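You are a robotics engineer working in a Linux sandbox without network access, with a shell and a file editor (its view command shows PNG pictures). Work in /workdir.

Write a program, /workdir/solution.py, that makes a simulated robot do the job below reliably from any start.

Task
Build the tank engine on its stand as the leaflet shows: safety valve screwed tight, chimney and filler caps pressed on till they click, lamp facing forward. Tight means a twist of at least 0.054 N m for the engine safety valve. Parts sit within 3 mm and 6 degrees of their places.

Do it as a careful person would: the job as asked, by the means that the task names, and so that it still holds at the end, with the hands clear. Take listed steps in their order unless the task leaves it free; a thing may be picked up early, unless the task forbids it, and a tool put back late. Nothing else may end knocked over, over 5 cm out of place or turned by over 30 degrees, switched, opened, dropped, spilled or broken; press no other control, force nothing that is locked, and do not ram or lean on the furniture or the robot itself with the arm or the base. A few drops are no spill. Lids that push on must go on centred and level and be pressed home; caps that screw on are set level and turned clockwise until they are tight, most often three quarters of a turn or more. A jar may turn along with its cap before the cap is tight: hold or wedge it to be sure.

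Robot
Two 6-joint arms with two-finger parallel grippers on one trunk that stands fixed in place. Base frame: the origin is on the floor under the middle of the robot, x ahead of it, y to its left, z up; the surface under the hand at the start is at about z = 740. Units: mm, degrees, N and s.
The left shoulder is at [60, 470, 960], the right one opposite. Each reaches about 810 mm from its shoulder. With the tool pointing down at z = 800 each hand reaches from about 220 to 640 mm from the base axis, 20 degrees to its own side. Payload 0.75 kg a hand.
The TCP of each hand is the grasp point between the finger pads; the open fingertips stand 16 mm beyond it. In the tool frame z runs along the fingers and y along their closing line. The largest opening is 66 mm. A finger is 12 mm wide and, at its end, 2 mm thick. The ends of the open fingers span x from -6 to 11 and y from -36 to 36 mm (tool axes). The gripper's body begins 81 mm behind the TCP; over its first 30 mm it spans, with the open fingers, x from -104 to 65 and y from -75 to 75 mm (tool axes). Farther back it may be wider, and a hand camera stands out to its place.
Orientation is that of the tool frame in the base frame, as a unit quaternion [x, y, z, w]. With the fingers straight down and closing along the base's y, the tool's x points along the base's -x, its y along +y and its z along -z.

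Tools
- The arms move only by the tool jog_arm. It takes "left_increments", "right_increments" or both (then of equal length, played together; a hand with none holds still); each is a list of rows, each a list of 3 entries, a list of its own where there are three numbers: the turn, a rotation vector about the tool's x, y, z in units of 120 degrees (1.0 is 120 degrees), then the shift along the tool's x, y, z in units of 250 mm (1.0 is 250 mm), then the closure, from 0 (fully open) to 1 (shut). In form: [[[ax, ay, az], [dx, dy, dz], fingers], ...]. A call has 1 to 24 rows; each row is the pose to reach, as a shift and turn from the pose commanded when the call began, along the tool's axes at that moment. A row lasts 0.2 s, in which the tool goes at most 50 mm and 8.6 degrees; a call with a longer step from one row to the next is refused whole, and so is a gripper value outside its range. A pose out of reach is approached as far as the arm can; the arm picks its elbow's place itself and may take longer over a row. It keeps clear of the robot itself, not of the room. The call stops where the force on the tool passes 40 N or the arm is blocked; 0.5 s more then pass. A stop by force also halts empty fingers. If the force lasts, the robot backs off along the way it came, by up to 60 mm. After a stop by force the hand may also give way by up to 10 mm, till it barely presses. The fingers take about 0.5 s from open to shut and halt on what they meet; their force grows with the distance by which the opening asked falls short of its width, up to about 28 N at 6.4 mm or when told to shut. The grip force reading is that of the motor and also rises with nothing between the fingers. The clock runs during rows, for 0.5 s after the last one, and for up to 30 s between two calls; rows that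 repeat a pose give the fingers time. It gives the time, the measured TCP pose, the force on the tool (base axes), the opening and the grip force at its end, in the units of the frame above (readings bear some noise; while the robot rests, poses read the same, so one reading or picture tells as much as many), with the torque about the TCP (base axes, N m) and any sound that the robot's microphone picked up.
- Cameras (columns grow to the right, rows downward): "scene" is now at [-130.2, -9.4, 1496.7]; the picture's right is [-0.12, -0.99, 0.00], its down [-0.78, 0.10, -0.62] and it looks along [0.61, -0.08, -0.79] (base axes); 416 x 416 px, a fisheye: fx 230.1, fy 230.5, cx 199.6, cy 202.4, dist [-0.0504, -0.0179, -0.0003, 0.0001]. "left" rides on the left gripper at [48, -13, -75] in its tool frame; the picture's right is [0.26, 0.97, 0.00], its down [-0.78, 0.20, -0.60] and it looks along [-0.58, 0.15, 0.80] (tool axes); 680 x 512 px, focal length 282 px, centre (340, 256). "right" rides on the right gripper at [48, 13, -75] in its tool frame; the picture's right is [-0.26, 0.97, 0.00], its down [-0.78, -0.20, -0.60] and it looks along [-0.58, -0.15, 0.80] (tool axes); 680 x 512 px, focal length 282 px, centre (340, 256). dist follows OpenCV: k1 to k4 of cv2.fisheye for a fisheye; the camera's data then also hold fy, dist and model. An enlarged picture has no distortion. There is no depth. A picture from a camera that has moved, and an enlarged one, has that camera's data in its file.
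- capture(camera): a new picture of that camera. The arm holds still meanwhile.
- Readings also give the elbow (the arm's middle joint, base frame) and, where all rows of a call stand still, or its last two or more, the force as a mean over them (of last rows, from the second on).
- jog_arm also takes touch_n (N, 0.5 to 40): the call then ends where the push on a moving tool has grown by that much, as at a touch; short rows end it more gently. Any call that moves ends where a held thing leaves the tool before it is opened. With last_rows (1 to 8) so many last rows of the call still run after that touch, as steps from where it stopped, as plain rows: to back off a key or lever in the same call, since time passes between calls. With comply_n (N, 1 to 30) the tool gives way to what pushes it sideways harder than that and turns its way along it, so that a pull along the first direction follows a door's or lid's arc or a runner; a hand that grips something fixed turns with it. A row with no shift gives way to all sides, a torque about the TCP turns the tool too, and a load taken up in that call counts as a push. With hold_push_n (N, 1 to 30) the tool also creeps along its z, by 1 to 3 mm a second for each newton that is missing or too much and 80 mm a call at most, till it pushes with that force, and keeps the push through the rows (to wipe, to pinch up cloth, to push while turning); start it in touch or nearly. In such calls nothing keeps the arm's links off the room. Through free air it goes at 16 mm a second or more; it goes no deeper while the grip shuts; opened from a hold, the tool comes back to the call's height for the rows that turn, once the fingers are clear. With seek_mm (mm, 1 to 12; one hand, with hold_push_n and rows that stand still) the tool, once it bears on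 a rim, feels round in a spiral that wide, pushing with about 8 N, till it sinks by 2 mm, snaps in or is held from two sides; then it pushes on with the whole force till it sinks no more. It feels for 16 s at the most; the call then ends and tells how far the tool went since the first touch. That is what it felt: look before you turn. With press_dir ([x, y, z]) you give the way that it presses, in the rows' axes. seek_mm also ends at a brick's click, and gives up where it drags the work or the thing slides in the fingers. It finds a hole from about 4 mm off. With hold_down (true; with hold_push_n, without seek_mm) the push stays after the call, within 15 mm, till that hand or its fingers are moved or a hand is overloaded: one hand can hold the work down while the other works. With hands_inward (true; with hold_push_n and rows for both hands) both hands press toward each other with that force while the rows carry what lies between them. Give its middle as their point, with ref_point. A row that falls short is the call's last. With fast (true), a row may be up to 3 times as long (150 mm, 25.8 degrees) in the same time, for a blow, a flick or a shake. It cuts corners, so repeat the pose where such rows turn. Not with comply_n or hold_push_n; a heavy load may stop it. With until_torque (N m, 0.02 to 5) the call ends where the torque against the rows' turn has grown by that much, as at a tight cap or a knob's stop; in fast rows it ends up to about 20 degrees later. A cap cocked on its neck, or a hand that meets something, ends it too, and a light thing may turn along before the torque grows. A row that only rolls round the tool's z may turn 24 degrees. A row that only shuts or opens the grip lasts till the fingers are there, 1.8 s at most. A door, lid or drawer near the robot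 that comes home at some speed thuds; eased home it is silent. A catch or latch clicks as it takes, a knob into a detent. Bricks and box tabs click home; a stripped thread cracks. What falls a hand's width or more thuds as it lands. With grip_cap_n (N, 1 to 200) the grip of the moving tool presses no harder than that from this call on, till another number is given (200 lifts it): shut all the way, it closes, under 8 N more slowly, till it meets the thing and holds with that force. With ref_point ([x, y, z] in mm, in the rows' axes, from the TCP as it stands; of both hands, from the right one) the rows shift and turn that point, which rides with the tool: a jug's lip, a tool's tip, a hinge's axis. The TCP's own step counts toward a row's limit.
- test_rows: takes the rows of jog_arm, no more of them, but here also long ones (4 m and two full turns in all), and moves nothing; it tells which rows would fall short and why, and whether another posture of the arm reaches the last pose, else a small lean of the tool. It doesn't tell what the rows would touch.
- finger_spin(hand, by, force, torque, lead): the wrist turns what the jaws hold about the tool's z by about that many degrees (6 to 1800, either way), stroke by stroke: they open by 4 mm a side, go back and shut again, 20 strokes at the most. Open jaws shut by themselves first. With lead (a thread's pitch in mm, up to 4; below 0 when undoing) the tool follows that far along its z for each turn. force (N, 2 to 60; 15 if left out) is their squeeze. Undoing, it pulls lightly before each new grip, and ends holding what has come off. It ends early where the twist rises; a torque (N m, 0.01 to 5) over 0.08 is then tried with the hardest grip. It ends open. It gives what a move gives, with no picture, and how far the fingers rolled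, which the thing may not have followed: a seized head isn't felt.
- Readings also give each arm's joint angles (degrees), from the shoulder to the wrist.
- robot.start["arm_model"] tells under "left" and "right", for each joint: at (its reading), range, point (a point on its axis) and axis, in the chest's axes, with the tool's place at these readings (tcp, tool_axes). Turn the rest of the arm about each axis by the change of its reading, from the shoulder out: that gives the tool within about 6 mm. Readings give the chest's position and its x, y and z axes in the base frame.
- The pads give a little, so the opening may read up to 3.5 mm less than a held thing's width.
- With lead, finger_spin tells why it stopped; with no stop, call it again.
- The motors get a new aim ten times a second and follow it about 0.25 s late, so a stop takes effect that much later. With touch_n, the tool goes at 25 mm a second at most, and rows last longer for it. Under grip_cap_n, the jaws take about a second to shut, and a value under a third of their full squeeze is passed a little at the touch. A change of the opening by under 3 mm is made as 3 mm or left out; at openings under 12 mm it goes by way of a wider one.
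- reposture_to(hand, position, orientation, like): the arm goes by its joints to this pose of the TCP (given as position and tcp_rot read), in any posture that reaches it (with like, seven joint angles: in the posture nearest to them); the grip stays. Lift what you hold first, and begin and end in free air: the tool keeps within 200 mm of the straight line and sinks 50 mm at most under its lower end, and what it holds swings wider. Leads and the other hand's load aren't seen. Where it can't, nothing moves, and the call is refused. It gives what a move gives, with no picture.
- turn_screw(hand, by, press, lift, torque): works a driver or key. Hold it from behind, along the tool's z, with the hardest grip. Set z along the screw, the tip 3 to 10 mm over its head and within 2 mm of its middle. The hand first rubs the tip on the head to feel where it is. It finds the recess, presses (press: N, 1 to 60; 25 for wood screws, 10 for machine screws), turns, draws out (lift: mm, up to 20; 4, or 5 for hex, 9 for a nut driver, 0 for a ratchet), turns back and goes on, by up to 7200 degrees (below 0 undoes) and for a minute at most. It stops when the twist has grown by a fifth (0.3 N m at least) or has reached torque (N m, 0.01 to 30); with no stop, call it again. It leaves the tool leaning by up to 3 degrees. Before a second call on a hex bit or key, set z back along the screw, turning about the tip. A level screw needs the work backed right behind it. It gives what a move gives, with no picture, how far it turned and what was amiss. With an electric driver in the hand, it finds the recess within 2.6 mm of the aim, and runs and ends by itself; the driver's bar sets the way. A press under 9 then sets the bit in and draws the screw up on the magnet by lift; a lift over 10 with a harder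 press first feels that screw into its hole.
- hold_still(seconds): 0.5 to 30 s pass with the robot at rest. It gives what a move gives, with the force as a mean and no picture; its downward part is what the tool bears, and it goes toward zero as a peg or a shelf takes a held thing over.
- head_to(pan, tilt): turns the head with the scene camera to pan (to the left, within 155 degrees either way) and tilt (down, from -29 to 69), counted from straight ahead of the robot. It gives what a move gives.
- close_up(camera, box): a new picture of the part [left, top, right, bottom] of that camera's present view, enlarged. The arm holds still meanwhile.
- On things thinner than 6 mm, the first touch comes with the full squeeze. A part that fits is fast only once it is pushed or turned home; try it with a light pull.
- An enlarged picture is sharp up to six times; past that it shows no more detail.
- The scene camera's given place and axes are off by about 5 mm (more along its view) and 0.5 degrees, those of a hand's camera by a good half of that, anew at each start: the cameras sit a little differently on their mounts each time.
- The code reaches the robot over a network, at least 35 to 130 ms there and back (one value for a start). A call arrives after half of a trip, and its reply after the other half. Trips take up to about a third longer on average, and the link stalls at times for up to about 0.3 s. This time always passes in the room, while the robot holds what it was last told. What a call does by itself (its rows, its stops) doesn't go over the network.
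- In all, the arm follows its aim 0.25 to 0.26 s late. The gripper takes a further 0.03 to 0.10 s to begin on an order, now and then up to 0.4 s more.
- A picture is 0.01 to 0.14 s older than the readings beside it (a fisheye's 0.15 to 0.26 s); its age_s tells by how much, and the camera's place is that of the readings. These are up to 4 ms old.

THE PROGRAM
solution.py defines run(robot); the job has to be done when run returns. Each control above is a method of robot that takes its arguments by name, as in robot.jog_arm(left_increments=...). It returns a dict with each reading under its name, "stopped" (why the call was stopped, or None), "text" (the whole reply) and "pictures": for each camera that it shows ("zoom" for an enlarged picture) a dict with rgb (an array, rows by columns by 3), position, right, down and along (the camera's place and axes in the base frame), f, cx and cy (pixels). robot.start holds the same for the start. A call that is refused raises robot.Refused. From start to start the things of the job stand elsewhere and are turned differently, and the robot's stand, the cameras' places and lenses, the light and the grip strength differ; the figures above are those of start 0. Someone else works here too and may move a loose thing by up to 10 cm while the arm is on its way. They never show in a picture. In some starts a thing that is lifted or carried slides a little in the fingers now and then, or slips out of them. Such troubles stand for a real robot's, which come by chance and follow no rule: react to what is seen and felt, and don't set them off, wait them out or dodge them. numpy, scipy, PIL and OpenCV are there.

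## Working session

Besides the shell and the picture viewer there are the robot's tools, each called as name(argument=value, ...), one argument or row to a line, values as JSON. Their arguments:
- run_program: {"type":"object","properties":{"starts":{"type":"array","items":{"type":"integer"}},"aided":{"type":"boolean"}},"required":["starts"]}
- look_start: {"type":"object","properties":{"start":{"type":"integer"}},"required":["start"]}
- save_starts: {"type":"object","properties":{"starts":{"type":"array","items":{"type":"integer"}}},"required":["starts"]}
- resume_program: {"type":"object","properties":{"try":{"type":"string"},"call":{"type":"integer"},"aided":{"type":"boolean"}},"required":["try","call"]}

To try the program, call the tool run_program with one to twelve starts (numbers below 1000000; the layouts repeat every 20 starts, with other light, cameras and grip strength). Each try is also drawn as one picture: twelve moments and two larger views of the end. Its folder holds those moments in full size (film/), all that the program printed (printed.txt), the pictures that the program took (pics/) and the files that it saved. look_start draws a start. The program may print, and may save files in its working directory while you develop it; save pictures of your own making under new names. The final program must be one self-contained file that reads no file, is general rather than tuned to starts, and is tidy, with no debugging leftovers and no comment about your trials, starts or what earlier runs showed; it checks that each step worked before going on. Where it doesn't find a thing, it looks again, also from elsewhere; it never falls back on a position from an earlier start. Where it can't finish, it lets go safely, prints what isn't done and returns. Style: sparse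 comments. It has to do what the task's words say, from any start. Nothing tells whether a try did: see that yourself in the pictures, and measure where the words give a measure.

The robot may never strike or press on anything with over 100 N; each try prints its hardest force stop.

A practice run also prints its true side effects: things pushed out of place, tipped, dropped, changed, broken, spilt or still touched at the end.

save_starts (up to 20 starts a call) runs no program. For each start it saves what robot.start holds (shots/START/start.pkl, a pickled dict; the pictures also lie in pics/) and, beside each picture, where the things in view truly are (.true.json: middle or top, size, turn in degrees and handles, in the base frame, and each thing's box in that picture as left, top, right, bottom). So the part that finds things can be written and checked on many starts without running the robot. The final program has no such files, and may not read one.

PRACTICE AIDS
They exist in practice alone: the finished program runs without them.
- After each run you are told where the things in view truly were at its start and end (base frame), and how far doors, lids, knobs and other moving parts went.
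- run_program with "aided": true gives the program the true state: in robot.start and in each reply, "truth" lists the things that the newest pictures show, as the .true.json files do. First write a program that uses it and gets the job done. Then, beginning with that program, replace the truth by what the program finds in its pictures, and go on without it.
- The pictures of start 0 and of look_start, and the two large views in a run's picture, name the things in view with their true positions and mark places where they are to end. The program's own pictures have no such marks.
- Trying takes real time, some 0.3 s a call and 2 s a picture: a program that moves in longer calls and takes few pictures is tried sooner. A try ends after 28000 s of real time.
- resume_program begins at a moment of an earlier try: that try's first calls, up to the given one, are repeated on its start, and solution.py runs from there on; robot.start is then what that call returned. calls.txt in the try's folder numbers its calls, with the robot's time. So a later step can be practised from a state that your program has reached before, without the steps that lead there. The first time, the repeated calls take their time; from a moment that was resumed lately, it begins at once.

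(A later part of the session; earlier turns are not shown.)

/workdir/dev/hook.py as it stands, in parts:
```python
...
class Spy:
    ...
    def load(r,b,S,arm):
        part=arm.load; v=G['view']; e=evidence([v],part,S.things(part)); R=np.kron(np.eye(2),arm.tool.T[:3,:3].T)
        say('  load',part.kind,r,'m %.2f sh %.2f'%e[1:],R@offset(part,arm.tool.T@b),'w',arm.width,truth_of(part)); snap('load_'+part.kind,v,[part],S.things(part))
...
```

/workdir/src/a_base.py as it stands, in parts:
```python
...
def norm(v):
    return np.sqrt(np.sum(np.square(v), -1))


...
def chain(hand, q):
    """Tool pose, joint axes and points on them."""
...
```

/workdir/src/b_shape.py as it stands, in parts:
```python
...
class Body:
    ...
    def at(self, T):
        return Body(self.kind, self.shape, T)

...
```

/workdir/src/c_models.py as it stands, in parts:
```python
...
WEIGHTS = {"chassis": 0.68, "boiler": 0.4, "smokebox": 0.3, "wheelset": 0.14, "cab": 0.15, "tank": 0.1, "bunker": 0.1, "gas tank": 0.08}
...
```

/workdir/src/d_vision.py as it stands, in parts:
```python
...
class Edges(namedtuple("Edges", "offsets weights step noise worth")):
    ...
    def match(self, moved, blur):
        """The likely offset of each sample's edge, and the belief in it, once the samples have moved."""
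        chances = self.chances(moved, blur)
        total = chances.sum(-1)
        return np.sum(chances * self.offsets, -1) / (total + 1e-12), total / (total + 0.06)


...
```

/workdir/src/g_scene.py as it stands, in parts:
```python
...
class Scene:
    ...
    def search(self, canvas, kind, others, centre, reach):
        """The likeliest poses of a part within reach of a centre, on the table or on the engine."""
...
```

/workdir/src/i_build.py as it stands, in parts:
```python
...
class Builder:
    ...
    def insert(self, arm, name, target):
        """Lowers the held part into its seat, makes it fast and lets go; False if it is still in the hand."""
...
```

```bash
cd /workdir; sed -n 90,125p runs/029_start0/trace.txt | cut -c1-260; echo ....; sed -n 372,410p runs/029_start0/trace.txt | cut -c1-260; ls runs/029_start0
```

```text
112 164s   load smokebox True m 0.82 sh 1.00 [-0.2, 0.1, 1.0, 2.2, 0.3, 0.7] w 47.10 truth-me [-6.6, 2.2, 0.1] t3 y11.0
113 166s     follow smokebox [0.9, 0.4, 1.0] q3 124 F 6
115 168s     creep [1.6, 0.5, 0.8] [0.1, -0.2, -0.0] F 7
116 169s     grip 63.40 w 62.90 f 0.00 [0.5, 0.0, 0.2]
117 171s     follow None [-0.0, -0.3, -0.8] q3 127 F 9
117 171s  plan lamp none 2.6s
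117 171s >>> lamp: there is no way to bring the lamp to its place
118 179s     follow None [0.5, 0.1, 0.9] q3 47 F 5
120 179s   exam lamp True m 0.84 sh 1.00 [1.0, -0.6, 0.4, -0.1, 1.7, 0.0] up 0.00 riv [] truth-me [-9.8, 4.0, 0.4] t90 y-176.0
120 179s  plan lamp none 2.8s
120 179s >>> lamp: there is no way to bring the lamp to its place
121 186s     follow None [0.9, -0.6, 1.1] q3 54 F 16
122 186s    look right [0.4, 0.2, 0.8, 0.0, 0.1, 0.0]
123 186s   exam lamp True m 0.81 sh 1.00 [-0.6, 1.6, 0.4, 0.8, -1.5, 0.3] up -0.01 riv [] truth-me [-9.2, 2.4, -0.0] t90 y-176.0
123 186s  plan lamp none 3.3s
123 186s >>> lamp: there is no way to bring the lamp to its place
124 194s     follow None [0.6, 0.3, 1.3] q3 74 F 13
126 194s   exam lamp True m 0.88 sh 1.00 [0.1, -1.1, -0.5, -0.9, 0.9, -0.4] up 0.00 riv [] truth-me [-9.3, 3.6, 0.5] t90 y-176.0
126 194s  plan wheelset right cost 1.75 final tilts 33 15 w 7.00 0.1s
126 194s  plan wheelset right cost 0.54 final tilts 3 15 w 7.00 0.1s
127 199s     follow None [1.2, -0.8, 0.3] q3 56 F 5
128 199s    look right [0.1, 0.4, -0.7, -0.0, -0.0, -0.0]
129 199s   exam wheelset True m 0.82 sh 0.85 [0.0, -0.3, 0.5, 0.0, 0.1, -0.0] up -0.94 riv [] truth-me [-9.3, 1.2, 0.3] t13 y-65.0
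130 201s     follow None [0.0, 0.7, 1.2] q3 58 F 4
131 203s     follow None [-0.8, -1.8, -0.8] q3 58 F 6
132 204s     follow None [-0.3, 2.0, 0.5] q3 57 F 5
133 206s     follow None [0.8, 1.6, 0.5] q3 58 F 2
134 207s     follow None [0.6, 0.3, 0.3] q3 57 F 4
135 209s     follow None [1.4, 0.1, 2.0] q3 58 F 4
135 209s    settle [[-1.4, -0.1, -2.2]] calls 6
137 211s     creep [0.1, 0.2, -0.4] [0.1, -0.1, 0.0] F 4
138 212s     grip 0.00 w 6.20 f 28.40 [-0.3, 0.3, -0.9]
139 214s     follow wheelset [0.4, -0.1, 0.1] q3 58 F 6
141 214s   load wheelset True m 0.69 sh 0.59 [-0.9, 0.0, -1.6, 1.1, 2.7, -0.2] w 5.90 truth-me [-9.3, 1.4, 0.4] t11 y-65.0
141 214s  plan wheelset right cost 0.20 final tilts 3 12 w 5.90 0.0s
143 221s     follow wheelset [-0.3, -0.1, 1.3] q3 60 F 2
....
388 599s     follow None [1.6, -0.4, 2.0] q3 109 F 8
389 603s     follow None [1.1, -1.0, 0.1] q3 54 F 2
390 603s    look left [-0.0, -0.9, -0.0, 0.1, -0.0, 0.0]
390 603s   exam boiler True m 0.84 sh 1.00 [0.1, -0.7, -1.1, 0.1, -0.3, 0.1] up 1.00 riv [] truth-me [-10.1, 2.6, 1.1] t6 y42.0
391 605s     follow None [-0.8, -0.4, -0.0] q3 53 F 9
392 607s     follow None [0.1, -1.2, 0.7] q3 50 F 13
393 608s     follow None [-0.2, 2.1, -1.1] q3 53 F 14
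394 610s     follow None [0.9, 0.1, -0.3] q3 50 F 14
394 610s    settle [[-0.9, -0.2, 0.3]] calls 4
395 611s     creep [-0.8, 0.6, 0.4] [0.0, 0.3, 0.0] F 12
396 612s     grip 0.00 w 40.90 f 27.90 [1.1, -0.1, 0.3]
397 614s     follow boiler [-0.5, 1.6, -4.1] q3 50 F 10
398 614s   load boiler True m 0.83 sh 0.95 [-0.1, 0.2, -0.3, -0.8, -0.2, -0.4] w 40.90 truth-me [-10.8, 2.7, 0.9] t6 y43.0
398 614s  plan boiler left cost 6.34 stage [403. -78. 748.] tilts 27 32 w 40.90 1.8s
399 618s    ! jog_arm ['stopped in row 8 (left hand): the force on the tool passed its limit at 40 N (the readings are from after the stop); the commanded pose is now the measured one']
399 618s >>> boiler: the left arm stopped: stopped in row 8 (left hand): the force on the tool passed its limit at 40 N (the readings are from after the stop); the commanded pose is now the measured one
401 621s  plan boiler left cost 6.34 stage [403. -78. 748.] tilts 17 32 w 40.90 1.9s
402 625s    ! jog_arm ['stopped in row 9 (left hand): the force on the tool passed its limit at 40 N (the readings are from after the stop); the commanded pose is now the measured one']
402 625s >>> boiler: the left arm stopped: stopped in row 9 (left hand): the force on the tool passed its limit at 40 N (the readings are from after the stop); the commanded pose is now the measured one
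404 628s  plan boiler left cost 6.34 stage [403. -78. 748.] tilts 8 32 w 40.90 1.9s
406 636s     follow boiler [0.0, 0.3, -0.6] q3 64 F 4
407 636s   load boiler False m 0.83 sh 0.92 [2.3, -0.0, -2.8, 0.3, 24.8, 0.5] w 40.90 truth-me [-9.1, 1.6, 0.8] t24 y-66.0
407 636s  plan boiler left cost 7.80 stage [419. -34. 748.] tilts 32 13 w 40.90 1.8s
409 647s     follow boiler [-0.1, 0.5, 1.1] q3 46 F 2
410 647s   load boiler True m 0.81 sh 0.92 [-0.0, 0.1, 0.0, -0.2, -0.0, -0.1] w 40.90 truth-me [-9.5, 1.5, 1.2] t0 y30.0
411 649s     follow boiler [-0.1, 0.2, 1.8] q3 47 F 2
413 651s     creep [-0.2, 0.3, -0.0] [-0.0, 0.1, -0.1] F 6
414 652s     grip 56.90 w 57.00 f 0.10 [0.8, -0.2, 0.5]
415 655s     follow None [0.2, 0.4, -1.0] q3 50 F 15
415 655s  plan boiler right cost 2.89 final tilts 0 0 w 42.00 0.2s
416 660s     follow None [0.8, -0.1, -1.1] q3 110 F 7
418 667s     follow None [2.1, 0.2, -1.3] q3 47 F 15
419 667s   exam boiler True m 0.85 sh 1.00 [-0.5, 0.0, -0.3, 0.0, 0.2, -0.1] up 1.00 riv [] truth-me [-8.6, 1.5, 0.8] t0 y30.0
420 669s     follow None [1.0, 0.8, -0.9] q3 49 F 3
421 671s     follow None [2.0, 0.3, 0.3] q3 49 F 3
422 672s     follow None [-0.1, -0.7, -0.6] q3 49 F 5
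423 674s     follow None [0.1, -1.6, -0.5] q3 50 F 3
424 675s     follow None [-0.5, 1.2, -1.5] q3 50 F 4
425 677s     follow None [-1.4, -0.2, -2.4] q3 51 F 4
calls.txt
film
film.png
log.pkl
o
pics
printed.txt
s
solution.py
trace.txt
watchdog.txt
```

```bash
cd /workdir; cat > dev/stops.py <<'E'
import sys,glob,pickle,re,numpy as np
run=int(sys.argv[1])
for d in sorted(glob.glob('/workdir/runs/%03d_start*'%run),key=lambda d:int(d.split('start')[1])):
    try: L=pickle.load(open(d+'/log.pkl','rb'))
    except Exception as e: print(d,e); continue
    T=[x for x in L if isinstance(x,list) and x and isinstance(x[0],tuple)][0]
    for k,(n,t) in enumerate(T):
        m=re.search('stopped in row.*|.*out of reach.*',t)
        if m:
            h='left' if 'left hand' in m.group(0) or 'left' in m.group(0) else 'right'
            g=lambda t,key:(re.search(h+'_'+key+': (.*)',t) or [0,''])[1]
            print(d.split('start')[1],n,m.group(0)[:75],'| q',g(T[k-1][1],'joint angles'),'->',g(t,'joint angles'),'p',g(t,'position'),'F',g(t,'force'))
E
python3 dev/stops.py 29
```

```text
0 399 stopped in row 8 (left hand): the force on the tool passed its limit at 40  | q [32.8, 57.5, 0.0, 49.7, -27.8, 60.5, -91.5] -> [36.1, 56.4, 0.0, 50.0, -18.3, 63.2, -49.2] p [585.4, 155.9, 804.1] F [0.7, -1.0, -2.0]
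0 402 stopped in row 9 (left hand): the force on the tool passed its limit at 40  | q [36.0, 55.6, 0.0, 48.3, -17.9, 68.2, -51.5] -> [39.7, 55.3, 0.0, 49.2, -8.5, 68.9, -9.8] p [535.1, 111.8, 810.1] F [5.0, -5.2, -3.1]
1 130 stopped in row 3 (right hand): the force on the tool passed its limit at 40 | q [55.2, 60.7, 0.0, 49.1, -10.1, 32.5, -140.5] -> [54.9, 60.5, 0.0, 47.3, -7.6, 38.5, -141.4] p [468.7, 82.4, 798.7] F [2.1, 3.8, -2.1]
1 133 stopped in row 5 (right hand): the arm was blocked; the commanded pose is n | q [55.1, 59.9, 0.0, 47.1, -7.3, 42.4, -142.3] -> [54.5, 59.8, 0.0, 42.9, -4.9, 52.6, -141.8] p [457.4, 64.2, 812.9] F [2.2, 4.5, -2.7]
1 136 stopped in row 8 (right hand): the force on the tool passed its limit at 40 | q [54.9, 59.6, 0.0, 40.6, -4.4, 58.2, -141.9] -> [48.2, 58.6, 0.0, 39.3, 0.9, 69.2, -120.4] p [477.1, 0.5, 829.2] F [0.8, 4.7, -2.3]
3 197 stopped in row 4 (right hand): the arm was blocked; the commanded pose is n | q [62.0, 45.8, 0.0, 68.7, -11.5, 51.3, 155.9] -> [60.7, 45.4, 0.0, 64.3, -9.6, 62.9, 152.9] p [361.9, 8.1, 832.0] F [-2.6, -3.0, -4.9]
3 200 stopped in row 5 (right hand): the force on the tool passed its limit at 40 | q [60.7, 45.0, 0.0, 61.3, -9.2, 69.2, 151.9] -> [57.1, 44.9, 0.0, 57.5, -7.9, 78.0, 150.1] p [379.1, -26.0, 868.7] F [-8.4, -9.8, -5.5]
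3 602 stopped in row 4 (left hand): the force on the tool passed its limit at 40  | q [35.6, 61.0, 0.0, 35.5, 37.3, 65.7, 112.6] -> [35.6, 60.9, 0.0, 35.7, 37.7, 66.1, 112.5] p [525.8, -0.8, 866.0] F [-6.4, 3.5, -2.9]
3 605 stopped in row 6 (left hand): the force on the tool passed its limit at 40  | q [35.6, 60.7, 0.0, 33.4, 36.0, 70.2, 116.0] -> [35.9, 60.6, 0.0, 32.1, 34.8, 75.2, 119.0] p [509.2, 9.4, 880.1] F [-6.4, 2.0, -2.7]
3 608 stopped in row 9 (left hand): the force on the tool passed its limit at 40  | q [35.9, 59.8, 0.0, 31.8, 33.7, 78.4, 121.2] -> [35.9, 59.4, 0.0, 31.2, 32.9, 83.1, 124.0] p [492.0, 25.0, 891.6] F [-4.2, 3.2, -3.6]
3 616 stopped in row 9 (left hand): the force on the tool passed its limit at 40  | q [36.6, 61.5, 0.0, 24.9, 32.7, 72.8, 118.7] -> [36.6, 60.1, 0.0, 31.3, 32.8, 71.4, 117.7] p [520.2, 0.5, 889.9] F [4.5, -3.2, -1.9]
3 619 stopped in row 11 (left hand): the force on the tool passed its limit at 40 | q [36.6, 59.9, 0.0, 32.2, 31.8, 74.8, 119.8] -> [36.5, 60.4, 0.0, 27.7, 30.3, 83.4, 125.3] p [498.0, 21.3, 896.2] F [-0.5, 0.7, -1.2]
5 94 left hand out of reach, approached as far as the arm can: row 15 (row 15: t | q [36.2, 65.0, 0.0, 48.0, 21.1, 23.8, -27.7] -> [84.6, 33.1, 0.0, 102.2, -59.5, 56.3, 125.1] p [244.1, 42.9, 827.3] F [0.2, -0.4, 2.0]
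5 97 left hand out of reach, approached as far as the arm can: row 2 (row 2: the | q [84.6, 29.5, 0.0, 102.2, -56.2, 59.1, 119.0] -> [84.6, 33.0, 0.0, 102.5, -58.8, 56.6, 123.7] p [243.4, 46.1, 826.4] F [-0.8, -1.7, 2.7]
5 100 left hand out of reach, approached as far as the arm can: row 2 (row 2: the | q [84.9, 29.2, 0.0, 102.5, -55.4, 59.8, 117.6] -> [84.8, 33.1, 0.0, 102.3, -58.1, 57.0, 122.8] p [241.4, 46.8, 825.4] F [-1.7, 7.1, 3.9]
5 120 left hand out of reach, approached as far as the arm can: row 15 (row 15: t | q [35.9, 64.9, 0.0, 47.6, 21.3, 25.1, -28.3] -> [84.4, 32.8, 0.0, 102.4, -58.9, 56.1, 124.6] p [244.4, 44.2, 827.8] F [0.7, -2.0, 3.1]
5 123 left hand out of reach, approached as far as the arm can: row 2 (row 2: the | q [84.7, 29.3, 0.0, 102.4, -55.6, 59.1, 118.9] -> [84.6, 33.1, 0.0, 102.3, -58.2, 56.5, 123.6] p [242.3, 46.2, 824.9] F [-2.8, 7.4, 3.5]
5 126 left hand out of reach, approached as far as the arm can: row 2 (row 2: the | q [84.4, 29.5, 0.0, 101.7, -55.0, 59.4, 117.7] -> [84.4, 33.0, 0.0, 102.4, -57.7, 56.7, 122.8] p [242.9, 47.8, 825.2] F [0.5, -0.5, 2.5]
5 381 left hand out of reach, approached as far as the arm can: row 11 (row 11: t | q [38.5, 34.1, 0.0, 59.4, -14.9, 88.5, -93.1] -> [77.5, 42.1, 0.0, 81.8, -63.2, 60.8, -66.1] p [326.9, -15.4, 856.0] F [-0.2, -1.0, 3.6]
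5 384 left hand out of reach, approached as far as the arm can: row 2 (row 2: the | q [77.7, 40.2, 0.0, 81.7, -60.9, 62.9, -71.1] -> [77.6, 41.9, 0.0, 82.0, -62.4, 60.9, -68.0] p [324.6, -13.3, 854.9] F [-1.1, -2.2, 3.5]
5 387 left hand out of reach, approached as far as the arm can: row 2 (row 2: the | q [77.5, 40.0, 0.0, 82.0, -60.0, 63.1, -72.4] -> [77.5, 41.9, 0.0, 82.0, -61.9, 61.3, -68.8] p [325.4, -11.2, 854.3] F [-1.2, 3.6, 3.6]
5 390 left hand out of reach, approached as far as the arm can: row 2 (row 2: the | q [77.4, 40.1, 0.0, 82.0, -59.6, 63.5, -73.1] -> [77.4, 41.7, 0.0, 82.3, -61.6, 61.5, -69.0] p [325.6, -8.5, 853.8] F [-1.8, 3.5, 3.4]
5 393 left hand out of reach, approached as far as the arm can: row 2 (row 2: the | q [77.3, 39.9, 0.0, 82.0, -59.3, 63.9, -73.6] -> [77.3, 41.9, 0.0, 82.0, -61.3, 61.8, -69.2] p [325.8, -7.9, 853.5] F [-1.5, 3.2, 2.6]
5 396 left hand out of reach, approached as far as the arm can: row 2 (row 2: the | q [77.3, 40.4, 0.0, 81.1, -59.0, 64.2, -74.0] -> [77.3, 42.0, 0.0, 81.7, -61.2, 61.8, -69.5] p [325.9, -9.4, 853.3] F [0.4, -0.6, 3.0]
5 399 left hand out of reach, approached as far as the arm can: row 2 (row 2: the | q [77.4, 40.2, 0.0, 81.3, -59.0, 64.2, -74.2] -> [77.5, 42.0, 0.0, 81.8, -61.5, 61.8, -69.4] p [325.0, -10.3, 853.9] F [0.7, -2.3, 7.3]
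5 675 left hand out of reach, approached as far as the arm can: row 13 (row 13: t | q [41.5, 19.1, 0.0, 101.3, -50.5, 61.3, -41.5] -> [76.7, 33.1, 0.0, 98.6, -77.4, 46.3, -65.1] p [317.0, -3.2, 863.6] F [-0.2, -2.2, 2.8]
7 105 stopped in row 3 (left hand): the force on the tool passed its limit at 40  | q [33.0, 66.1, 0.0, 44.0, -30.6, 30.5, 38.8] -> [32.8, 64.7, 0.0, 45.7, -28.1, 34.8, 35.7] p [674.9, 137.4, 778.7] F [-0.2, 0.8, 0.1]
7 108 stopped in row 4 (left hand): the force on the tool passed its limit at 40  | q [33.0, 62.3, 0.0, 46.2, -26.1, 38.1, 33.2] -> [31.8, 61.1, 0.0, 47.1, -21.3, 44.4, 25.5] p [657.2, 159.7, 790.9] F [-7.9, 4.1, -0.3]
7 205 stopped in row 4 (left hand): the force on the tool passed its limit at 40  | q [37.7, 51.5, 0.0, 53.5, 25.2, 61.9, 116.4] -> [34.7, 51.4, 0.0, 54.1, 23.9, 64.1, 118.9] p [512.3, 68.1, 838.9] F [-9.4, 5.5, -4.8]
7 208 stopped in row 5 (left hand): the force on the tool passed its limit at 40  | q [34.8, 51.5, 0.0, 50.0, 22.7, 69.9, 121.6] -> [30.8, 51.5, 0.0, 49.8, 22.3, 73.1, 123.8] p [528.4, 106.5, 856.7] F [-4.3, 3.2, -3.0]
7 211 stopped in row 7 (left hand): the force on the tool passed its limit at 40  | q [30.8, 51.6, 0.0, 46.6, 21.7, 78.6, 126.0] -> [22.3, 51.0, 0.0, 56.2, 23.9, 71.3, 123.6] p [555.8, 184.1, 829.3] F [-13.0, 5.5, -4.1]
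7 214 stopped in row 5 (left hand): the force on the tool passed its limit at 40  | q [22.3, 50.6, 0.0, 53.7, 23.1, 76.6, 125.9] -> [19.6, 50.4, 0.0, 55.0, 23.0, 77.9, 127.8] p [553.4, 213.3, 841.5] F [-6.8, 2.8, -4.3]
7 217 stopped in row 5 (left hand): the force on the tool passed its limit at 40  | q [19.6, 49.5, 0.0, 53.1, 22.6, 82.9, 129.8] -> [15.6, 48.9, 0.0, 56.1, 23.4, 81.6, 129.9] p [555.5, 250.5, 851.5] F [-8.3, 2.5, -4.1]
8 334 stopped in row 12 (right hand): the force on the tool passed its limit at 4 | q [44.3, 59.6, 0.0, 38.4, -8.0, 53.1, 18.4] -> [44.3, 57.8, 0.0, 32.6, -6.0, 64.9, 13.8] p [552.3, -16.4, 887.3] F [-11.9, -10.4, -3.9]
9 111 right hand out of reach, approached as far as the arm can: row 15 (row 15:  | q [35.6, 66.6, 0.0, 41.3, -12.0, 36.0, -162.3] -> [72.7, 33.6, 0.0, 96.8, -39.7, 67.4, -57.1] p [294.2, -113.3, 824.5] F [0.3, 2.5, 3.2]
9 114 right hand out of reach, approached as far as the arm can: row 2 (row 2: th | q [72.7, 30.7, 0.0, 96.6, -38.1, 71.6, -61.3] -> [72.6, 33.7, 0.0, 96.7, -39.2, 68.2, -58.6] p [293.8, -115.8, 824.8] F [-0.9, 1.0, 1.2]
9 117 right hand out of reach, approached as far as the arm can: row 2 (row 2: th | q [72.6, 30.7, 0.0, 96.2, -37.9, 72.9, -62.4] -> [72.6, 33.8, 0.0, 96.4, -39.1, 69.2, -59.0] p [294.0, -117.6, 826.3] F [0.4, 2.5, 2.8]
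9 138 right hand out of reach, approached as far as the arm can: row 13 (row 13:  | q [35.4, 67.0, 0.0, 40.2, -11.1, 37.1, -163.7] -> [76.4, 49.5, 0.0, 65.8, -37.4, 76.3, -69.7] p [295.5, 2.8, 821.5] F [0.7, 3.1, 2.3]
9 141 right hand out of reach, approached as far as the arm can: row 1 (row 1: th | q [76.5, 48.0, 0.0, 65.3, -36.9, 80.2, -72.6] -> [76.5, 49.4, 0.0, 65.6, -37.1, 77.7, -70.9] p [294.0, -0.7, 824.0] F [0.7, 3.4, 2.4]
9 144 right hand out of reach, approached as far as the arm can: row 2 (row 2: th | q [76.5, 48.1, 0.0, 64.8, -36.6, 81.8, -73.9] -> [76.5, 50.0, 0.0, 65.0, -36.9, 79.2, -72.0] p [293.3, -3.8, 823.0] F [-0.2, 0.1, 1.7]
9 254 stopped in row 3 (right hand): the held thing left the tool; the commanded  | q [-14.1, -13.6, 0.0, 110.1, -0.2, 83.2, -14.3] -> [-14.1, -13.6, 0.0, 110.1, -0.2, 83.2, -14.3] p [337.8, 540.5, 1031.9] F [1.7, 0.0, 2.0]
9 285 stopped in row 9 (right hand): the force on the tool passed its limit at 40 | q [39.7, 54.5, 0.0, 40.6, 6.9, 81.3, -54.1] -> [35.0, 54.4, 0.0, 40.4, 6.7, 84.9, -53.1] p [520.8, -118.7, 862.0] F [-7.6, -5.9, -6.3]
9 288 stopped in row 8 (right hand): the force on the tool passed its limit at 40 | q [35.1, 54.6, 0.0, 31.3, 6.6, 93.8, -52.3] -> [28.6, 54.5, 0.0, 38.4, 7.0, 89.5, -52.0] p [549.1, -175.4, 872.8] F [2.1, 1.1, -2.6]
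9 291 stopped in row 7 (right hand): the force on the tool passed its limit at 40 | q [28.6, 54.6, 0.0, 32.5, 6.9, 96.7, -51.4] -> [22.4, 54.3, 0.0, 38.3, 7.3, 93.7, -51.0] p [564.5, -234.5, 875.9] F [-13.4, -5.0, -7.1]
9 294 stopped in row 11 (right hand): the force on the tool passed its limit at 4 | q [22.4, 54.3, 0.0, 34.4, 7.3, 99.7, -50.2] -> [17.2, 53.6, 0.0, 37.8, 7.7, 98.2, -49.8] p [571.2, -284.5, 887.9] F [-14.8, -5.5, -6.7]
9 297 stopped in row 11 (right hand): the force on the tool passed its limit at 4 | q [17.2, 53.8, 0.0, 31.4, 7.8, 105.9, -48.6] -> [27.6, 51.2, 0.0, 47.1, -8.8, 85.9, -36.4] p [564.9, -240.2, 861.7] F [-5.2, -1.4, -3.0]
9 300 stopped in row 6 (right hand): the force on the tool passed its limit at 40 | q [27.4, 51.2, 0.0, 43.8, -8.6, 92.0, -37.2] -> [33.5, 50.5, 0.0, 52.0, -17.8, 81.8, -30.7] p [551.7, -217.3, 850.1] F [-6.5, -3.2, -3.1]
11 406 stopped in row 1 (right hand): the force on the tool passed its limit at 40 | q [48.3, 42.0, 0.0, 98.8, 81.1, 25.1, 65.7] -> [48.5, 42.2, 0.0, 98.7, 81.7, 25.2, 65.6] p [354.6, -10.3, 762.0] F [0.1, 0.4, -2.3]
13 142 right hand out of reach, approached as far as the arm can: row 9 (row 9: th | q [68.1, 51.7, 0.0, 59.7, -24.7, 36.7, -38.7] -> [76.0, 52.0, 0.0, 62.7, -38.0, 34.8, -84.4] p [286.9, 150.3, 821.8] F [0.7, 1.6, 1.2]
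13 145 right hand out of reach, approached as far as the arm can: row 2 (row 2: th | q [76.0, 50.0, 0.0, 62.8, -34.0, 38.5, -89.7] -> [77.3, 51.3, 0.0, 63.1, -37.8, 37.3, -92.3] p [275.5, 147.3, 824.7] F [0.4, 4.0, 2.7]
13 148 right hand out of reach, approached as far as the arm can: row 2 (row 2: th | q [77.3, 49.7, 0.0, 62.7, -34.0, 41.1, -97.5] -> [78.0, 51.0, 0.0, 63.1, -37.6, 39.1, -98.9] p [269.4, 145.1, 825.4] F [0.0, 2.3, 1.6]
13 171 right hand out of reach, approached as far as the arm can: row 9 (row 9: th | q [68.1, 51.7, 0.0, 59.6, -24.8, 37.0, -38.9] -> [76.0, 52.1, 0.0, 62.5, -38.5, 35.3, -83.6] p [288.4, 149.5, 822.1] F [0.6, 3.0, 1.5]
13 174 right hand out of reach, approached as far as the arm can: row 2 (row 2: th | q [76.2, 50.5, 0.0, 62.1, -34.6, 39.4, -88.8] -> [77.1, 51.8, 0.0, 62.4, -37.7, 38.3, -91.5] p [278.6, 145.7, 822.6] F [0.8, 0.9, 1.9]
13 177 right hand out of reach, approached as far as the arm can: row 2 (row 2: th | q [77.2, 50.2, 0.0, 61.8, -34.2, 42.3, -96.4] -> [78.0, 51.7, 0.0, 62.1, -37.8, 40.4, -97.4] p [272.0, 144.0, 823.1] F [0.8, 3.9, 1.6]
14 214 stopped in row 5 (right hand): the held thing left the tool; the commanded  | q [-14.2, -14.0, 0.0, 110.2, -0.1, 83.3, -13.9] -> [-14.2, -14.0, 0.0, 110.2, -0.1, 83.3, -13.9] p [336.4, 540.2, 1033.1] F [-0.2, 0.5, 0.2]
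14 428 stopped in row 4 (left hand): the arm was blocked; the commanded pose is no | q [20.9, 54.9, 0.0, 56.3, 26.2, 49.9, 71.2] -> [22.5, 54.4, 0.0, 54.2, 21.6, 56.1, 78.5] p [609.1, 177.2, 808.3] F [5.5, 0.6, -2.7]
14 431 stopped in row 5 (left hand): the arm was blocked; the commanded pose is no | q [21.9, 53.3, 0.0, 53.5, 21.0, 60.5, 80.0] -> [30.3, 53.3, 0.0, 50.9, 13.3, 63.6, 93.6] p [566.2, 126.5, 827.6] F [3.6, -0.6, -3.1]
17 87 right hand out of reach, approached as far as the arm can: row 15 (row 15:  | q [29.5, 59.1, 0.0, 50.4, -15.6, 49.1, -142.0] -> [73.8, 47.2, 0.0, 72.3, -28.0, 55.1, -89.8] p [287.5, 36.7, 790.7] F [1.7, 2.2, 2.0]
17 90 right hand out of reach, approached as far as the arm can: row 3 (row 3: th | q [73.8, 45.0, 0.0, 72.4, -26.7, 59.2, -92.6] -> [73.7, 47.0, 0.0, 72.5, -27.6, 55.2, -90.3] p [286.9, 35.6, 790.7] F [-0.8, 1.7, 2.4]
17 93 right hand out of reach, approached as far as the arm can: row 3 (row 3: th | q [73.7, 45.0, 0.0, 72.5, -26.4, 59.4, -92.8] -> [73.7, 47.0, 0.0, 72.6, -27.8, 55.1, -90.3] p [287.2, 34.9, 790.0] F [0.7, 3.0, 2.2]
17 525 stopped in row 5 (left hand): the arm was blocked; the commanded pose is no | q [36.2, 57.3, 0.0, 49.1, 65.6, 53.0, 85.5] -> [34.8, 57.2, 0.0, 46.3, 56.6, 58.0, 95.7] p [518.9, -21.5, 887.6] F [-1.2, 1.7, -2.4]
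17 528 stopped in row 9 (left hand): the force on the tool passed its limit at 40  | q [34.6, 57.0, 0.0, 43.8, 53.8, 60.7, 100.7] -> [33.9, 57.5, 0.0, 36.1, 46.2, 67.6, 111.1] p [527.0, -4.3, 919.4] F [-13.5, 8.7, -4.9]
17 557 stopped in row 4 (left hand): the held thing left the tool; the commanded p | q [33.2, 16.8, 0.0, 110.6, -32.4, 60.8, 114.5] -> [33.3, 6.5, 0.0, 98.8, -28.9, 80.7, 105.6] p [419.9, 347.8, 996.9] F [1.4, -1.8, 1.8]
```

```bash
cd /workdir; grep -n "WEIGHTS" -A2 src/c_models.py | head; head -c 600 runs/029_start7/calls.txt; sed -n '204,206p' runs/029_start7/calls.txt | cut -c1-400; cat > dev/torq.py <<'E'
import sys,glob,pickle,re
sys.path.insert(0,'/workdir/src')
from f_arm import *
def tau(hand,q,payload):
    T,axes,points=chain(hand,q)
    def torques(mass, at, last=5): return 9.81e-3 * mass * np.sum(axes * np.cross(at[..., None, :] - points, UP), -1) * (np.arange(6) <= last)
    own = (torques(1.2, points[..., 1:3, :].mean(-2), 1) + torques(1, points[..., 2:4, :].mean(-2), 2)+ torques(1, points[..., 3, :] + 80 * T[..., :3, 2]))
    return -own[1],-torques(payload,T[:3,3])[1]
rows=[]
for d in sorted(glob.glob('/workdir/runs/%03d_start*'%int(sys.argv[1])),key=lambda d:int(d.split('start')[1])):
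    L=pickle.load(open(d+'/log.pkl','rb')); T=[x for x in L if isinstance(x,list) and x and isinstance(x[0],tuple)][0]
    load={}; cur=None
    for l in open(d+'/trace.txt'):
        m=re.match(r'(\d+) \d+s\s+follow (.*?) \[',l)
        if m: load[int(m[1])]=m[2]
    for k,(n,t) in enumerate(T[1:],1):
        for h in HANDS:
            g=lambda t:np.array(eval(re.search(h+'_joint angles: (.*)',t)[1]))[[0,1,3,4,5,6]]*MIRROR[h]
            try: a,b=g(T[k-1][1]),g(t)
            except Exception: continue
            if norm(a-b)<.5: continue
            stop=bool(re.search('passed its limit|blocked',t))
            ks=[x for x in load if x<=n]; kind=load[max(ks)] if ks else 'None'
            ta=tau(h,a,WEIGHTS.get(kind,.02) if kind!='None' else 0); tb=tau(h,b,WEIGHTS.get(kind,.02) if kind!='None' else 0)
            dt=float(re.search('time_s: (.*)',t)[1])-float(re.search('time_s: (.*)',T[k-1][1])[1])
            rows.append((sum(ta),d.split('start')[1],n,h,kind,ta,sum(tb),a[1],b[1]-a[1],dt,stop))
rows.sort(reverse=True)
print(WEIGHTS)
for r in rows:
    if (r[10] or r[8]<-3 and r[0]>float(sys.argv[2])): print('%.2f s%s %d %s %s own %.2f -> %.2f q2 %.0f %+.1f dt %.1f %s'%(r[0],r[1],r[2],r[3],r[4],r[5][0],r[6],r[7],r[8],r[9],'STOP' if r[10] else ''))
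E
python3 dev/torq.py 29 13.2 | head -120
```

```text
197:WEIGHTS = {"chassis": 0.68, "boiler": 0.4, "smokebox": 0.3, "wheelset": 0.14, "cab": 0.15, "tank": 0.1, "bunker": 0.1, "gas tank": 0.08}
198-ROUND = ("gas tank", "chimney", "steam dome", "sand dome", "valve", "cap")
199-TWO_WAY = ("toolbox", "bunker", "cab", "roof")
1 0.8 s reposture_to
2 4.0 s jog_arm
3 4.8 s reposture_to
4 7.5 s jog_arm
5 8.8 s head_to
6 8.9 s capture
7 9.0 s close_up
8 9.1 s close_up
9 9.1 s close_up
10 9.2 s close_up
11 9.3 s close_up
12 9.4 s close_up
13 9.4 s close_up
14 9.5 s close_up
15 9.6 s close_up
16 9.7 s close_up
17 22.3 s jog_arm
18 22.4 s capture
19 25.2 s jog_arm
20 25.2 s capture
21 28.9 s jog_arm
22 28.9 s capture
23 33.9 s jog_arm
24 36.5 s jog_arm
25 36.5 s capture
26 39.8 s jog_arm
27 39.8 s capture
28 43.6 s jog_arm
29 43.7 s capture
30 47.9 s jog_arm
31 49.9 s jog_arm
32 50.0 s capture
33 50.1 s close_up
34 52.0 s 204 293.8 s jog_arm
205 295.3 s jog_arm
206 296.8 s jog_arm
{'chassis': 0.68, 'boiler': 0.4, 'smokebox': 0.3, 'wheelset': 0.14, 'cab': 0.15, 'tank': 0.1, 'bunker': 0.1, 'gas tank': 0.08}
15.50 s9 285 right chassis own 11.56 -> 15.37 q2 54 -0.1 dt 2.5 STOP
15.47 s7 205 left chassis own 11.39 -> 15.35 q2 52 -0.1 dt 1.5 STOP
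15.39 s9 288 right chassis own 11.52 -> 15.29 q2 55 -0.1 dt 2.2 STOP
15.38 s7 208 left chassis own 11.39 -> 15.27 q2 52 +0.0 dt 2.0 STOP
15.24 s9 291 right chassis own 11.47 -> 15.13 q2 55 -0.3 dt 2.3 STOP
15.24 s7 211 left chassis own 11.36 -> 14.94 q2 52 -0.6 dt 2.1 STOP
15.06 s9 294 right chassis own 11.40 -> 14.97 q2 54 -0.7 dt 2.8 STOP
14.90 s9 297 right chassis own 11.32 -> 14.92 q2 54 -2.6 dt 3.1 STOP
14.90 s7 214 left chassis own 11.16 -> 14.77 q2 51 -0.2 dt 2.0 STOP
14.86 s9 300 right chassis own 11.22 -> 14.79 q2 51 -0.7 dt 2.2 STOP
14.78 s1 130 right boiler own 12.05 -> 14.74 q2 61 -0.2 dt 3.2 STOP
14.72 s3 616 left boiler own 12.13 -> 14.59 q2 62 -1.4 dt 2.4 STOP
14.68 s7 217 left chassis own 11.05 -> 14.53 q2 50 -0.6 dt 1.9 STOP
14.66 s1 133 right boiler own 12.00 -> 14.62 q2 60 -0.1 dt 3.2 STOP
14.64 s3 602 left boiler own 12.07 -> 14.62 q2 61 -0.1 dt 1.2 STOP
14.63 s3 197 right chassis own 10.76 -> 14.54 q2 46 -0.4 dt 1.7 STOP
14.58 s1 136 right boiler own 12.00 -> 14.34 q2 60 -1.0 dt 3.8 STOP
14.58 s3 605 left boiler own 12.04 -> 14.48 q2 61 -0.1 dt 1.8 STOP
14.57 s9 254 right chassis own 10.70 -> 14.33 q2 43 -3.5 dt 2.0 
14.52 s17 440 left smokebox own 12.42 -> 12.11 q2 67 -18.3 dt 6.8 
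14.51 s3 200 right chassis own 10.79 -> 14.43 q2 45 -0.1 dt 1.7 STOP
14.50 s17 525 left boiler own 11.87 -> 14.44 q2 57 -0.1 dt 3.6 STOP
14.48 s7 220 left chassis own 10.94 -> 13.65 q2 48 -8.9 dt 3.2 
14.47 s17 531 left boiler own 11.93 -> 13.19 q2 58 -15.3 dt 5.2 
14.47 s3 619 left boiler own 11.97 -> 14.36 q2 60 +0.5 dt 3.0 STOP
14.46 s3 203 right chassis own 10.82 -> 10.03 q2 45 -23.5 dt 4.8 
14.45 s17 528 left boiler own 11.88 -> 14.50 q2 57 +0.5 dt 4.0 STOP
14.38 s3 608 left boiler own 11.93 -> 14.26 q2 60 -0.4 dt 2.5 STOP
14.37 s7 105 left smokebox own 12.27 -> 14.22 q2 66 -1.4 dt 2.6 STOP
14.17 s3 622 left boiler own 11.81 -> 13.62 q2 59 -7.0 dt 3.4 
14.15 s7 108 left smokebox own 12.11 -> 13.97 q2 62 -1.2 dt 2.8 STOP
14.13 s8 334 right smokebox own 12.12 -> 13.99 q2 60 -1.8 dt 4.3 STOP
14.11 s0 399 left boiler own 11.68 -> 13.99 q2 58 -1.1 dt 4.3 STOP
14.07 s0 109 right smokebox own 12.04 -> 11.04 q2 59 -30.0 dt 6.9 
14.00 s14 428 left boiler own 11.53 -> 13.94 q2 55 -0.5 dt 3.3 STOP
13.93 s0 402 left boiler own 11.57 -> 13.85 q2 56 -0.3 dt 4.2 STOP
13.93 s7 111 left smokebox own 11.97 -> 7.87 q2 60 -31.8 dt 5.8 
13.89 s3 435 left smokebox own 11.94 -> 11.58 q2 59 -22.2 dt 5.6 
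13.85 s0 405 left boiler own 11.54 -> 13.71 q2 55 -4.7 dt 5.2 
13.85 s14 431 left boiler own 11.45 -> 13.89 q2 53 +0.0 dt 3.5 STOP
13.83 s8 337 right smokebox own 11.90 -> 13.20 q2 56 -7.5 dt 4.8 
13.56 s0 430 right boiler own 11.37 -> 13.40 q2 55 -4.3 dt 4.3 
13.43 s13 517 left boiler own 11.23 -> 13.09 q2 52 -5.4 dt 4.3 
13.41 s2 375 left smokebox own 11.69 -> 13.06 q2 59 -9.2 dt 4.9 
13.39 s13 472 left smokebox own 11.63 -> 9.56 q2 58 -27.9 dt 4.7 
13.33 s5 380 left boiler own 11.10 -> 11.93 q2 55 -20.6 dt 5.1 
13.29 s11 326 left smokebox own 11.55 -> 12.83 q2 56 -9.8 dt 5.1 
13.27 s3 525 left smokebox own 11.45 -> 11.09 q2 51 -10.2 dt 4.2 
9.45 s11 406 right None own 9.45 -> 9.46 q2 42 +0.2 dt 0.8 STOP
```

```bash
cd /workdir; for s in 2 5 7 8 9 13; do n=$(grep -n "chassis didn't go down" runs/029_start$s/trace.txt | head -1 | cut -d: -f1); echo == $s; sed -n "$((n-13)),$((n+14))p" runs/029_start$s/trace.txt | grep -v "follow chassis.*XX" | cut -c1-150; done | head -150
```

```text
== 2
149 195s     follow chassis [-1.4, 0.9, 0.6] q3 58 F 12
150 195s   load chassis True m 0.84 sh 0.49 [-0.0, 0.0, 0.0, 0.2, 0.1, 0.0] w 29.80 truth-me [10.9, 4.9, 0.3] t0 y-89.0
151 197s     follow chassis [0.2, -1.1, 4.5] q3 57 F 16
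152 198s     follow chassis [2.1, -0.9, 5.9] q3 57 F 2
153 200s     follow chassis [-0.7, 0.3, -5.6] q3 56 F 9
154 201s     follow chassis [1.0, 0.2, 0.4] q3 57 F 3
155 203s     follow chassis [-2.4, 3.2, -15.5] q3 57 F 12
156 204s     follow chassis [-3.0, -0.0, -5.6] q3 58 F 10
157 206s     follow chassis [-0.8, 2.5, -11.0] q3 57 F 10
158 207s     follow chassis [0.4, 0.3, 0.8] q3 57 F 4
158 207s    settle [[-0.8, -0.3, -1.1], [-0.4, -0.1, -1.2]] calls 8
162 211s     creep [3.1, -2.1, 27.4] [-0.9, -1.3, -0.2] F 8
163 213s     follow chassis [-0.6, 3.4, -11.9] q3 57 F 13
163 213s >>> chassis: the chassis didn't go down
163 213s  plan chassis left cost 0.76 final tilts 29 30 w 29.80 0.0s
164 214s     follow chassis [-1.1, 1.4, -9.2] q3 56 F 7
165 214s   load chassis True m 0.83 sh 0.49 [-0.1, -0.1, -0.2, 0.4, -0.6, -0.1] w 29.80 truth-me [10.5, 5.6, -0.1] t2 y-89.0
166 216s     follow chassis [0.0, 1.1, -5.1] q3 55 F 12
167 218s     follow chassis [0.7, 0.8, 1.5] q3 57 F 4
168 219s     follow chassis [-1.9, 1.0, -8.9] q3 56 F 11
169 221s     follow chassis [1.3, -0.5, 4.0] q3 57 F 3
170 222s     follow chassis [-2.6, 0.7, -10.5] q3 57 F 10
171 224s     follow chassis [0.4, -0.8, 0.3] q3 57 F 3
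172 225s     follow chassis [-3.3, -0.3, -10.7] q3 56 F 13
173 227s     follow chassis [-0.4, 0.1, -1.0] q3 57 F 4
173 227s    settle [[0.2, -0.2, 0.7], [0.2, -0.2, 1.2]] calls 8
180 234s     creep [0.0, -0.0, 0.0] [0.1, -0.2, 0.1] F 2
181 235s     grip 45.80 w 45.80 f 0.00 [-0.4, -1.0, 0.8]
== 5
192 326s     follow chassis [-0.9, 0.1, -1.3] q3 72 F 12
193 326s   load chassis True m 0.86 sh 0.46 [0.1, 0.1, 0.2, -0.2, 0.4, 0.0] w 29.90 truth-me [1.6, -2.5, -0.1] t0 y-90.0
194 327s     follow chassis [1.3, -2.4, 3.2] q3 71 F 12
195 328s     follow chassis [1.5, -1.0, 4.4] q3 72 F 3
196 330s     follow chassis [0.3, -0.1, -3.1] q3 71 F 10
197 331s     follow chassis [-0.6, 0.5, 0.9] q3 73 F 3
198 333s     follow chassis [-0.1, -0.2, -3.9] q3 71 F 9
199 334s     follow chassis [0.8, -1.0, -0.3] q3 71 F 2
200 336s     follow chassis [-0.5, 0.3, -4.8] q3 71 F 10
201 337s     follow chassis [0.2, -0.0, -1.1] q3 72 F 2
201 337s    settle [[-0.1, -0.0, 1.1], [-0.4, -0.2, 1.1]] calls 8
206 342s     creep [1.8, -0.5, 19.4] [-1.0, -0.7, 0.7] F 15
207 344s     follow chassis [0.2, 0.0, -4.2] q3 71 F 11
207 344s >>> chassis: the chassis didn't go down
207 344s  plan chassis left cost 0.21 final tilts 15 15 w 29.90 0.0s
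208 345s     follow chassis [-0.0, 1.1, -1.6] q3 71 F 12
209 345s   load chassis False m 0.86 sh 0.45 [2.0, -0.2, -1.1, 0.8, 9.4, 0.2] w 29.90 truth-me [1.7, -2.7, -0.2] t9 y-90.0
209 345s  plan chassis left cost 0.36 final tilts 14 5 w 29.90 0.0s
210 347s     follow chassis [-1.2, 0.8, -3.0] q3 62 F 14
211 347s   load chassis True m 0.87 sh 0.45 [0.1, 0.1, 0.1, -0.1, 0.3, 0.0] w 29.90 truth-me [1.2, -2.6, 0.2] t0 y-90.0
212 348s     follow chassis [1.0, -0.0, 1.3] q3 61 F 11
213 350s     follow chassis [0.8, -0.6, 1.0] q3 62 F 3
214 351s     follow chassis [-1.4, -0.8, -2.5] q3 60 F 10
215 353s     follow chassis [-0.3, -0.8, 1.1] q3 62 F 2
216 354s     follow chassis [-0.5, 1.2, -4.1] q3 61 F 9
217 356s     follow chassis [-0.2, 0.1, -0.4] q3 62 F 3
217 356s    settle [[0.1, -0.1, 0.3], [0.0, -0.2, 0.2]] calls 6
223 361s     creep [-0.4, -0.5, 0.9] [-0.2, -0.2, -0.1] F 3
== 7
183 266s    look left [-0.8, 0.0, -0.9, 0.0, -0.0, -0.0]
183 266s   load chassis True m 0.82 sh 0.49 [-0.0, 0.1, 0.0, -0.1, 0.4, -0.0] w 29.80 truth-me [6.0, 4.7, 1.1] t0 y-89.0
184 268s     follow chassis [1.9, 0.5, 5.9] q3 53 F 17
185 269s     follow chassis [1.7, -0.6, 6.2] q3 54 F 2
186 271s     follow chassis [-0.9, 1.7, -6.3] q3 54 F 11
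187 272s     follow chassis [0.8, 0.3, 1.5] q3 54 F 2
188 274s     follow chassis [-1.7, 1.4, -10.4] q3 54 F 10
189 275s     follow chassis [0.8, -0.4, 0.8] q3 54 F 1
190 277s     follow chassis [-2.5, 0.2, -12.6] q3 53 F 11
191 278s     follow chassis [-1.3, 1.2, -3.9] q3 55 F 3
191 278s    settle [[1.0, -1.3, 3.5], [1.2, -1.2, 4.0]] calls 8
193 280s     creep [2.2, -0.9, 27.9] [-0.4, -0.6, 0.1] F 5
194 282s     follow chassis [-2.0, 1.6, -16.6] q3 54 F 15
194 282s >>> chassis: the chassis didn't go down
194 282s  plan chassis left cost 0.88 final tilts 29 30 w 29.80 0.0s
195 283s     follow chassis [-3.1, 2.2, -15.8] q3 54 F 11
196 283s    look left [-0.8, 0.1, 0.4, -0.1, -0.2, 0.0]
196 283s   load chassis True m 0.83 sh 0.49 [-0.1, 0.0, -0.1, 0.0, -0.4, 0.1] w 29.80 truth-me [5.6, 4.5, 0.4] t2 y-90.0
197 284s     follow chassis [-3.3, 1.3, -13.9] q3 54 F 11
198 286s     follow chassis [-0.9, -0.6, -1.8] q3 54 F 3
199 288s     follow chassis [-2.2, 2.1, -13.5] q3 54 F 12
200 289s     follow chassis [0.3, -0.2, 1.0] q3 54 F 3
200 289s    settle [[-0.5, 0.2, -0.9], [-0.3, 0.3, -1.0]] calls 4
203 292s     creep [1.0, -2.8, 27.5] [-1.0, -0.6, -0.3] F 8
204 294s     follow chassis [-1.8, 2.0, -12.8] q3 53 F 12
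204 294s >>> chassis: the chassis didn't go down
204 294s  plan chassis left cost 5.80 stage [598. 532. 775.] tilts 30 30 w 29.80 0.1s
205 295s    ! jog_arm ['stopped in row 4 (left hand): the force on the tool passed its limit at 40 N (the readings are from after the stop); the comma
== 8
151 180s     follow chassis [-2.5, -2.9, 0.5] q3 68 F 13
152 180s   load chassis True m 0.83 sh 0.48 [0.1, -0.1, 0.5, 0.9, 0.0, 0.1] w 29.60 truth-me [-0.4, -8.5, -0.6] t0 y-90.0
153 182s     follow chassis [-1.7, -0.9, 3.1] q3 67 F 9
154 183s     follow chassis [-0.1, 1.5, 6.4] q3 68 F 3
155 184s     follow chassis [0.7, -0.7, -1.1] q3 67 F 10
156 186s     follow chassis [1.0, -0.8, -1.2] q3 68 F 2
157 187s     follow chassis [-1.3, -0.2, -7.8] q3 67 F 11
158 189s     follow chassis [-0.1, 1.7, 0.1] q3 67 F 3
159 190s     follow chassis [-0.5, -2.6, -8.1] q3 67 F 10
160 192s     follow chassis [0.9, -1.6, 0.4] q3 68 F 4
160 192s    settle [[-0.9, 1.4, -0.7], [-0.8, 1.5, -0.3]] calls 8
163 195s     creep [3.0, 1.7, 27.6] [1.0, -0.5, -0.1] F 7
164 196s     follow chassis [-0.9, -1.5, -8.5] q3 67 F 11
164 196s >>> chassis: the chassis didn't go down
164 196s  plan chassis right cost 0.32 final tilts 22 22 w 29.60 0.0s
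165 198s     follow chassis [-0.1, -2.2, -7.5] q3 67 F 10
166 198s   load chassis True m 0.84 sh 0.48 [-0.3, 0.1, -0.5, -0.9, -1.1, -0.3] w 29.60 truth-me [-0.6, -7.5, -1.2] t2 y-90.0
167 199s     follow chassis [0.8, -2.3, -5.4] q3 67 F 10
168 200s     follow chassis [1.2, -1.3, 1.2] q3 68 F 2
169 202s     follow chassis [-1.9, -0.7, -8.4] q3 67 F 11
170 203s     follow chassis [-0.8, -0.8, -0.0] q3 69 F 2
171 205s     follow chassis [-1.2, 1.0, -5.0] q3 67 F 10
172 206s     follow chassis [1.8, 0.9, 1.6] q3 67 F 2
173 208s     follow chassis [-1.9, 0.2, -9.5] q3 67 F 11
174 209s     follow chassis [0.0, 0.6, -1.0] q3 68 F 3
174 209s    settle [[-0.0, -0.8, 0.8], [-0.2, -0.9, 0.9]] calls 8
181 216s     creep [-0.5, 0.4, 0.3] [0.4, -0.0, 0.3] F 4
182 217s     grip 45.60 w 45.60 f 0.20 [0.2, 0.0, -0.2]
== 9
238 372s  plan chassis right cost 0.39 final tilts 23 23 w 29.60 0.0s
239 374s     follow chassis [-0.8, -1.7, 0.3] q3 64 F 15
240 374s    look right [-0.6, -0.0, -0.6, -0.0, -0.0, 0.0]
240 374s   load chassis True m 0.85 sh 0.49 [-0.0, -0.0, 0.1, -0.1, -0.0, -0.1] w 29.60 truth-me [-4.4, 4.3, 1.6] t0 y-90.0
241 376s     follow chassis [0.7, 0.3, 4.2] q3 63 F 16
242 377s     follow chassis [2.1, 0.6, 5.1] q3 63 F 3
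243 379s     follow chassis [-0.9, -1.1, -4.7] q3 62 F 10
244 380s     follow chassis [0.7, 0.1, 0.3] q3 63 F 3
245 382s     follow chassis [-1.2, -1.4, -5.8] q3 63 F 10
246 383s     follow chassis [-0.3, 0.2, 0.7] q3 63 F 3
246 383s    settle [[0.2, -0.3, -1.0], [0.2, -0.3, -0.8]] calls 6
248 385s     creep [1.4, 1.8, 30.7] [0.7, -0.3, -0.3] F 4
249 387s     follow chassis [-1.2, -1.2, -5.7] q3 63 F 11
249 387s >>> chassis: the chassis didn't go down
249 387s  plan chassis right cost 0.40 final tilts 23 23 w 29.60 0.0s
250 388s     follow chassis [-1.2, -1.0, -4.5] q3 63 F 11
251 388s    look right [0.7, -0.1, 0.5, 0.1, -0.0, 0.0]
251 388s   load chassis False m 0.71 sh 0.50 [-2.5, -0.3, 2.6, 1.0, -2.8, 0.7] w 29.60 truth-me [-6.4, 4.9, -1.3] t7 y-90.0
251 388s  plan chassis right cost 0.39 final tilts 23 26 w 29.60 0.0s
252 390s     follow chassis [-0.4, -0.2, -5.2] q3 66 F 17
253 390s   load chassis True m 0.86 sh 0.51 [-0.4, -0.8, 1.9, 3.3, -0.8, 1.4] w 29.60 truth-me [-5.2, 5.1, 0.4] t4 y-90.0
254 392s    ! jog_arm ['stopped in row 3 (right hand): the held thing left the tool; the commanded pose is now the measured one']
254 392s >>> chassis: the right arm stopped: stopped in row 3 (right hand): the held thing left the tool; the commanded pose is now the measured one
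257 396s     follow None [-0.5, -0.1, -1.0] q3 65 F 5
258 396s found [] missing ['chassis']
259 400s     follow None [-0.6, 0.4, -0.1] q3 84 F 11
260 400s    look right NOT LOCATED
260 400s found ['chassis'] missing []
== 13
276 500s     follow chassis [-0.2, -0.7, -0.5] q3 100 F 10
277 500s   load chassis True m 0.80 sh 0.45 [-1.3, 0.1, 0.2, -0.0, -0.1, -0.1] w 29.90 truth-me [8.6, 0.0, -1.0] t0 y-94.0
277 500s  plan chassis left cost 0.21 final tilts 15 15 w 29.90 0.0s
278 503s     follow chassis [-0.4, -1.4, 3.3] q3 71 F 4
```

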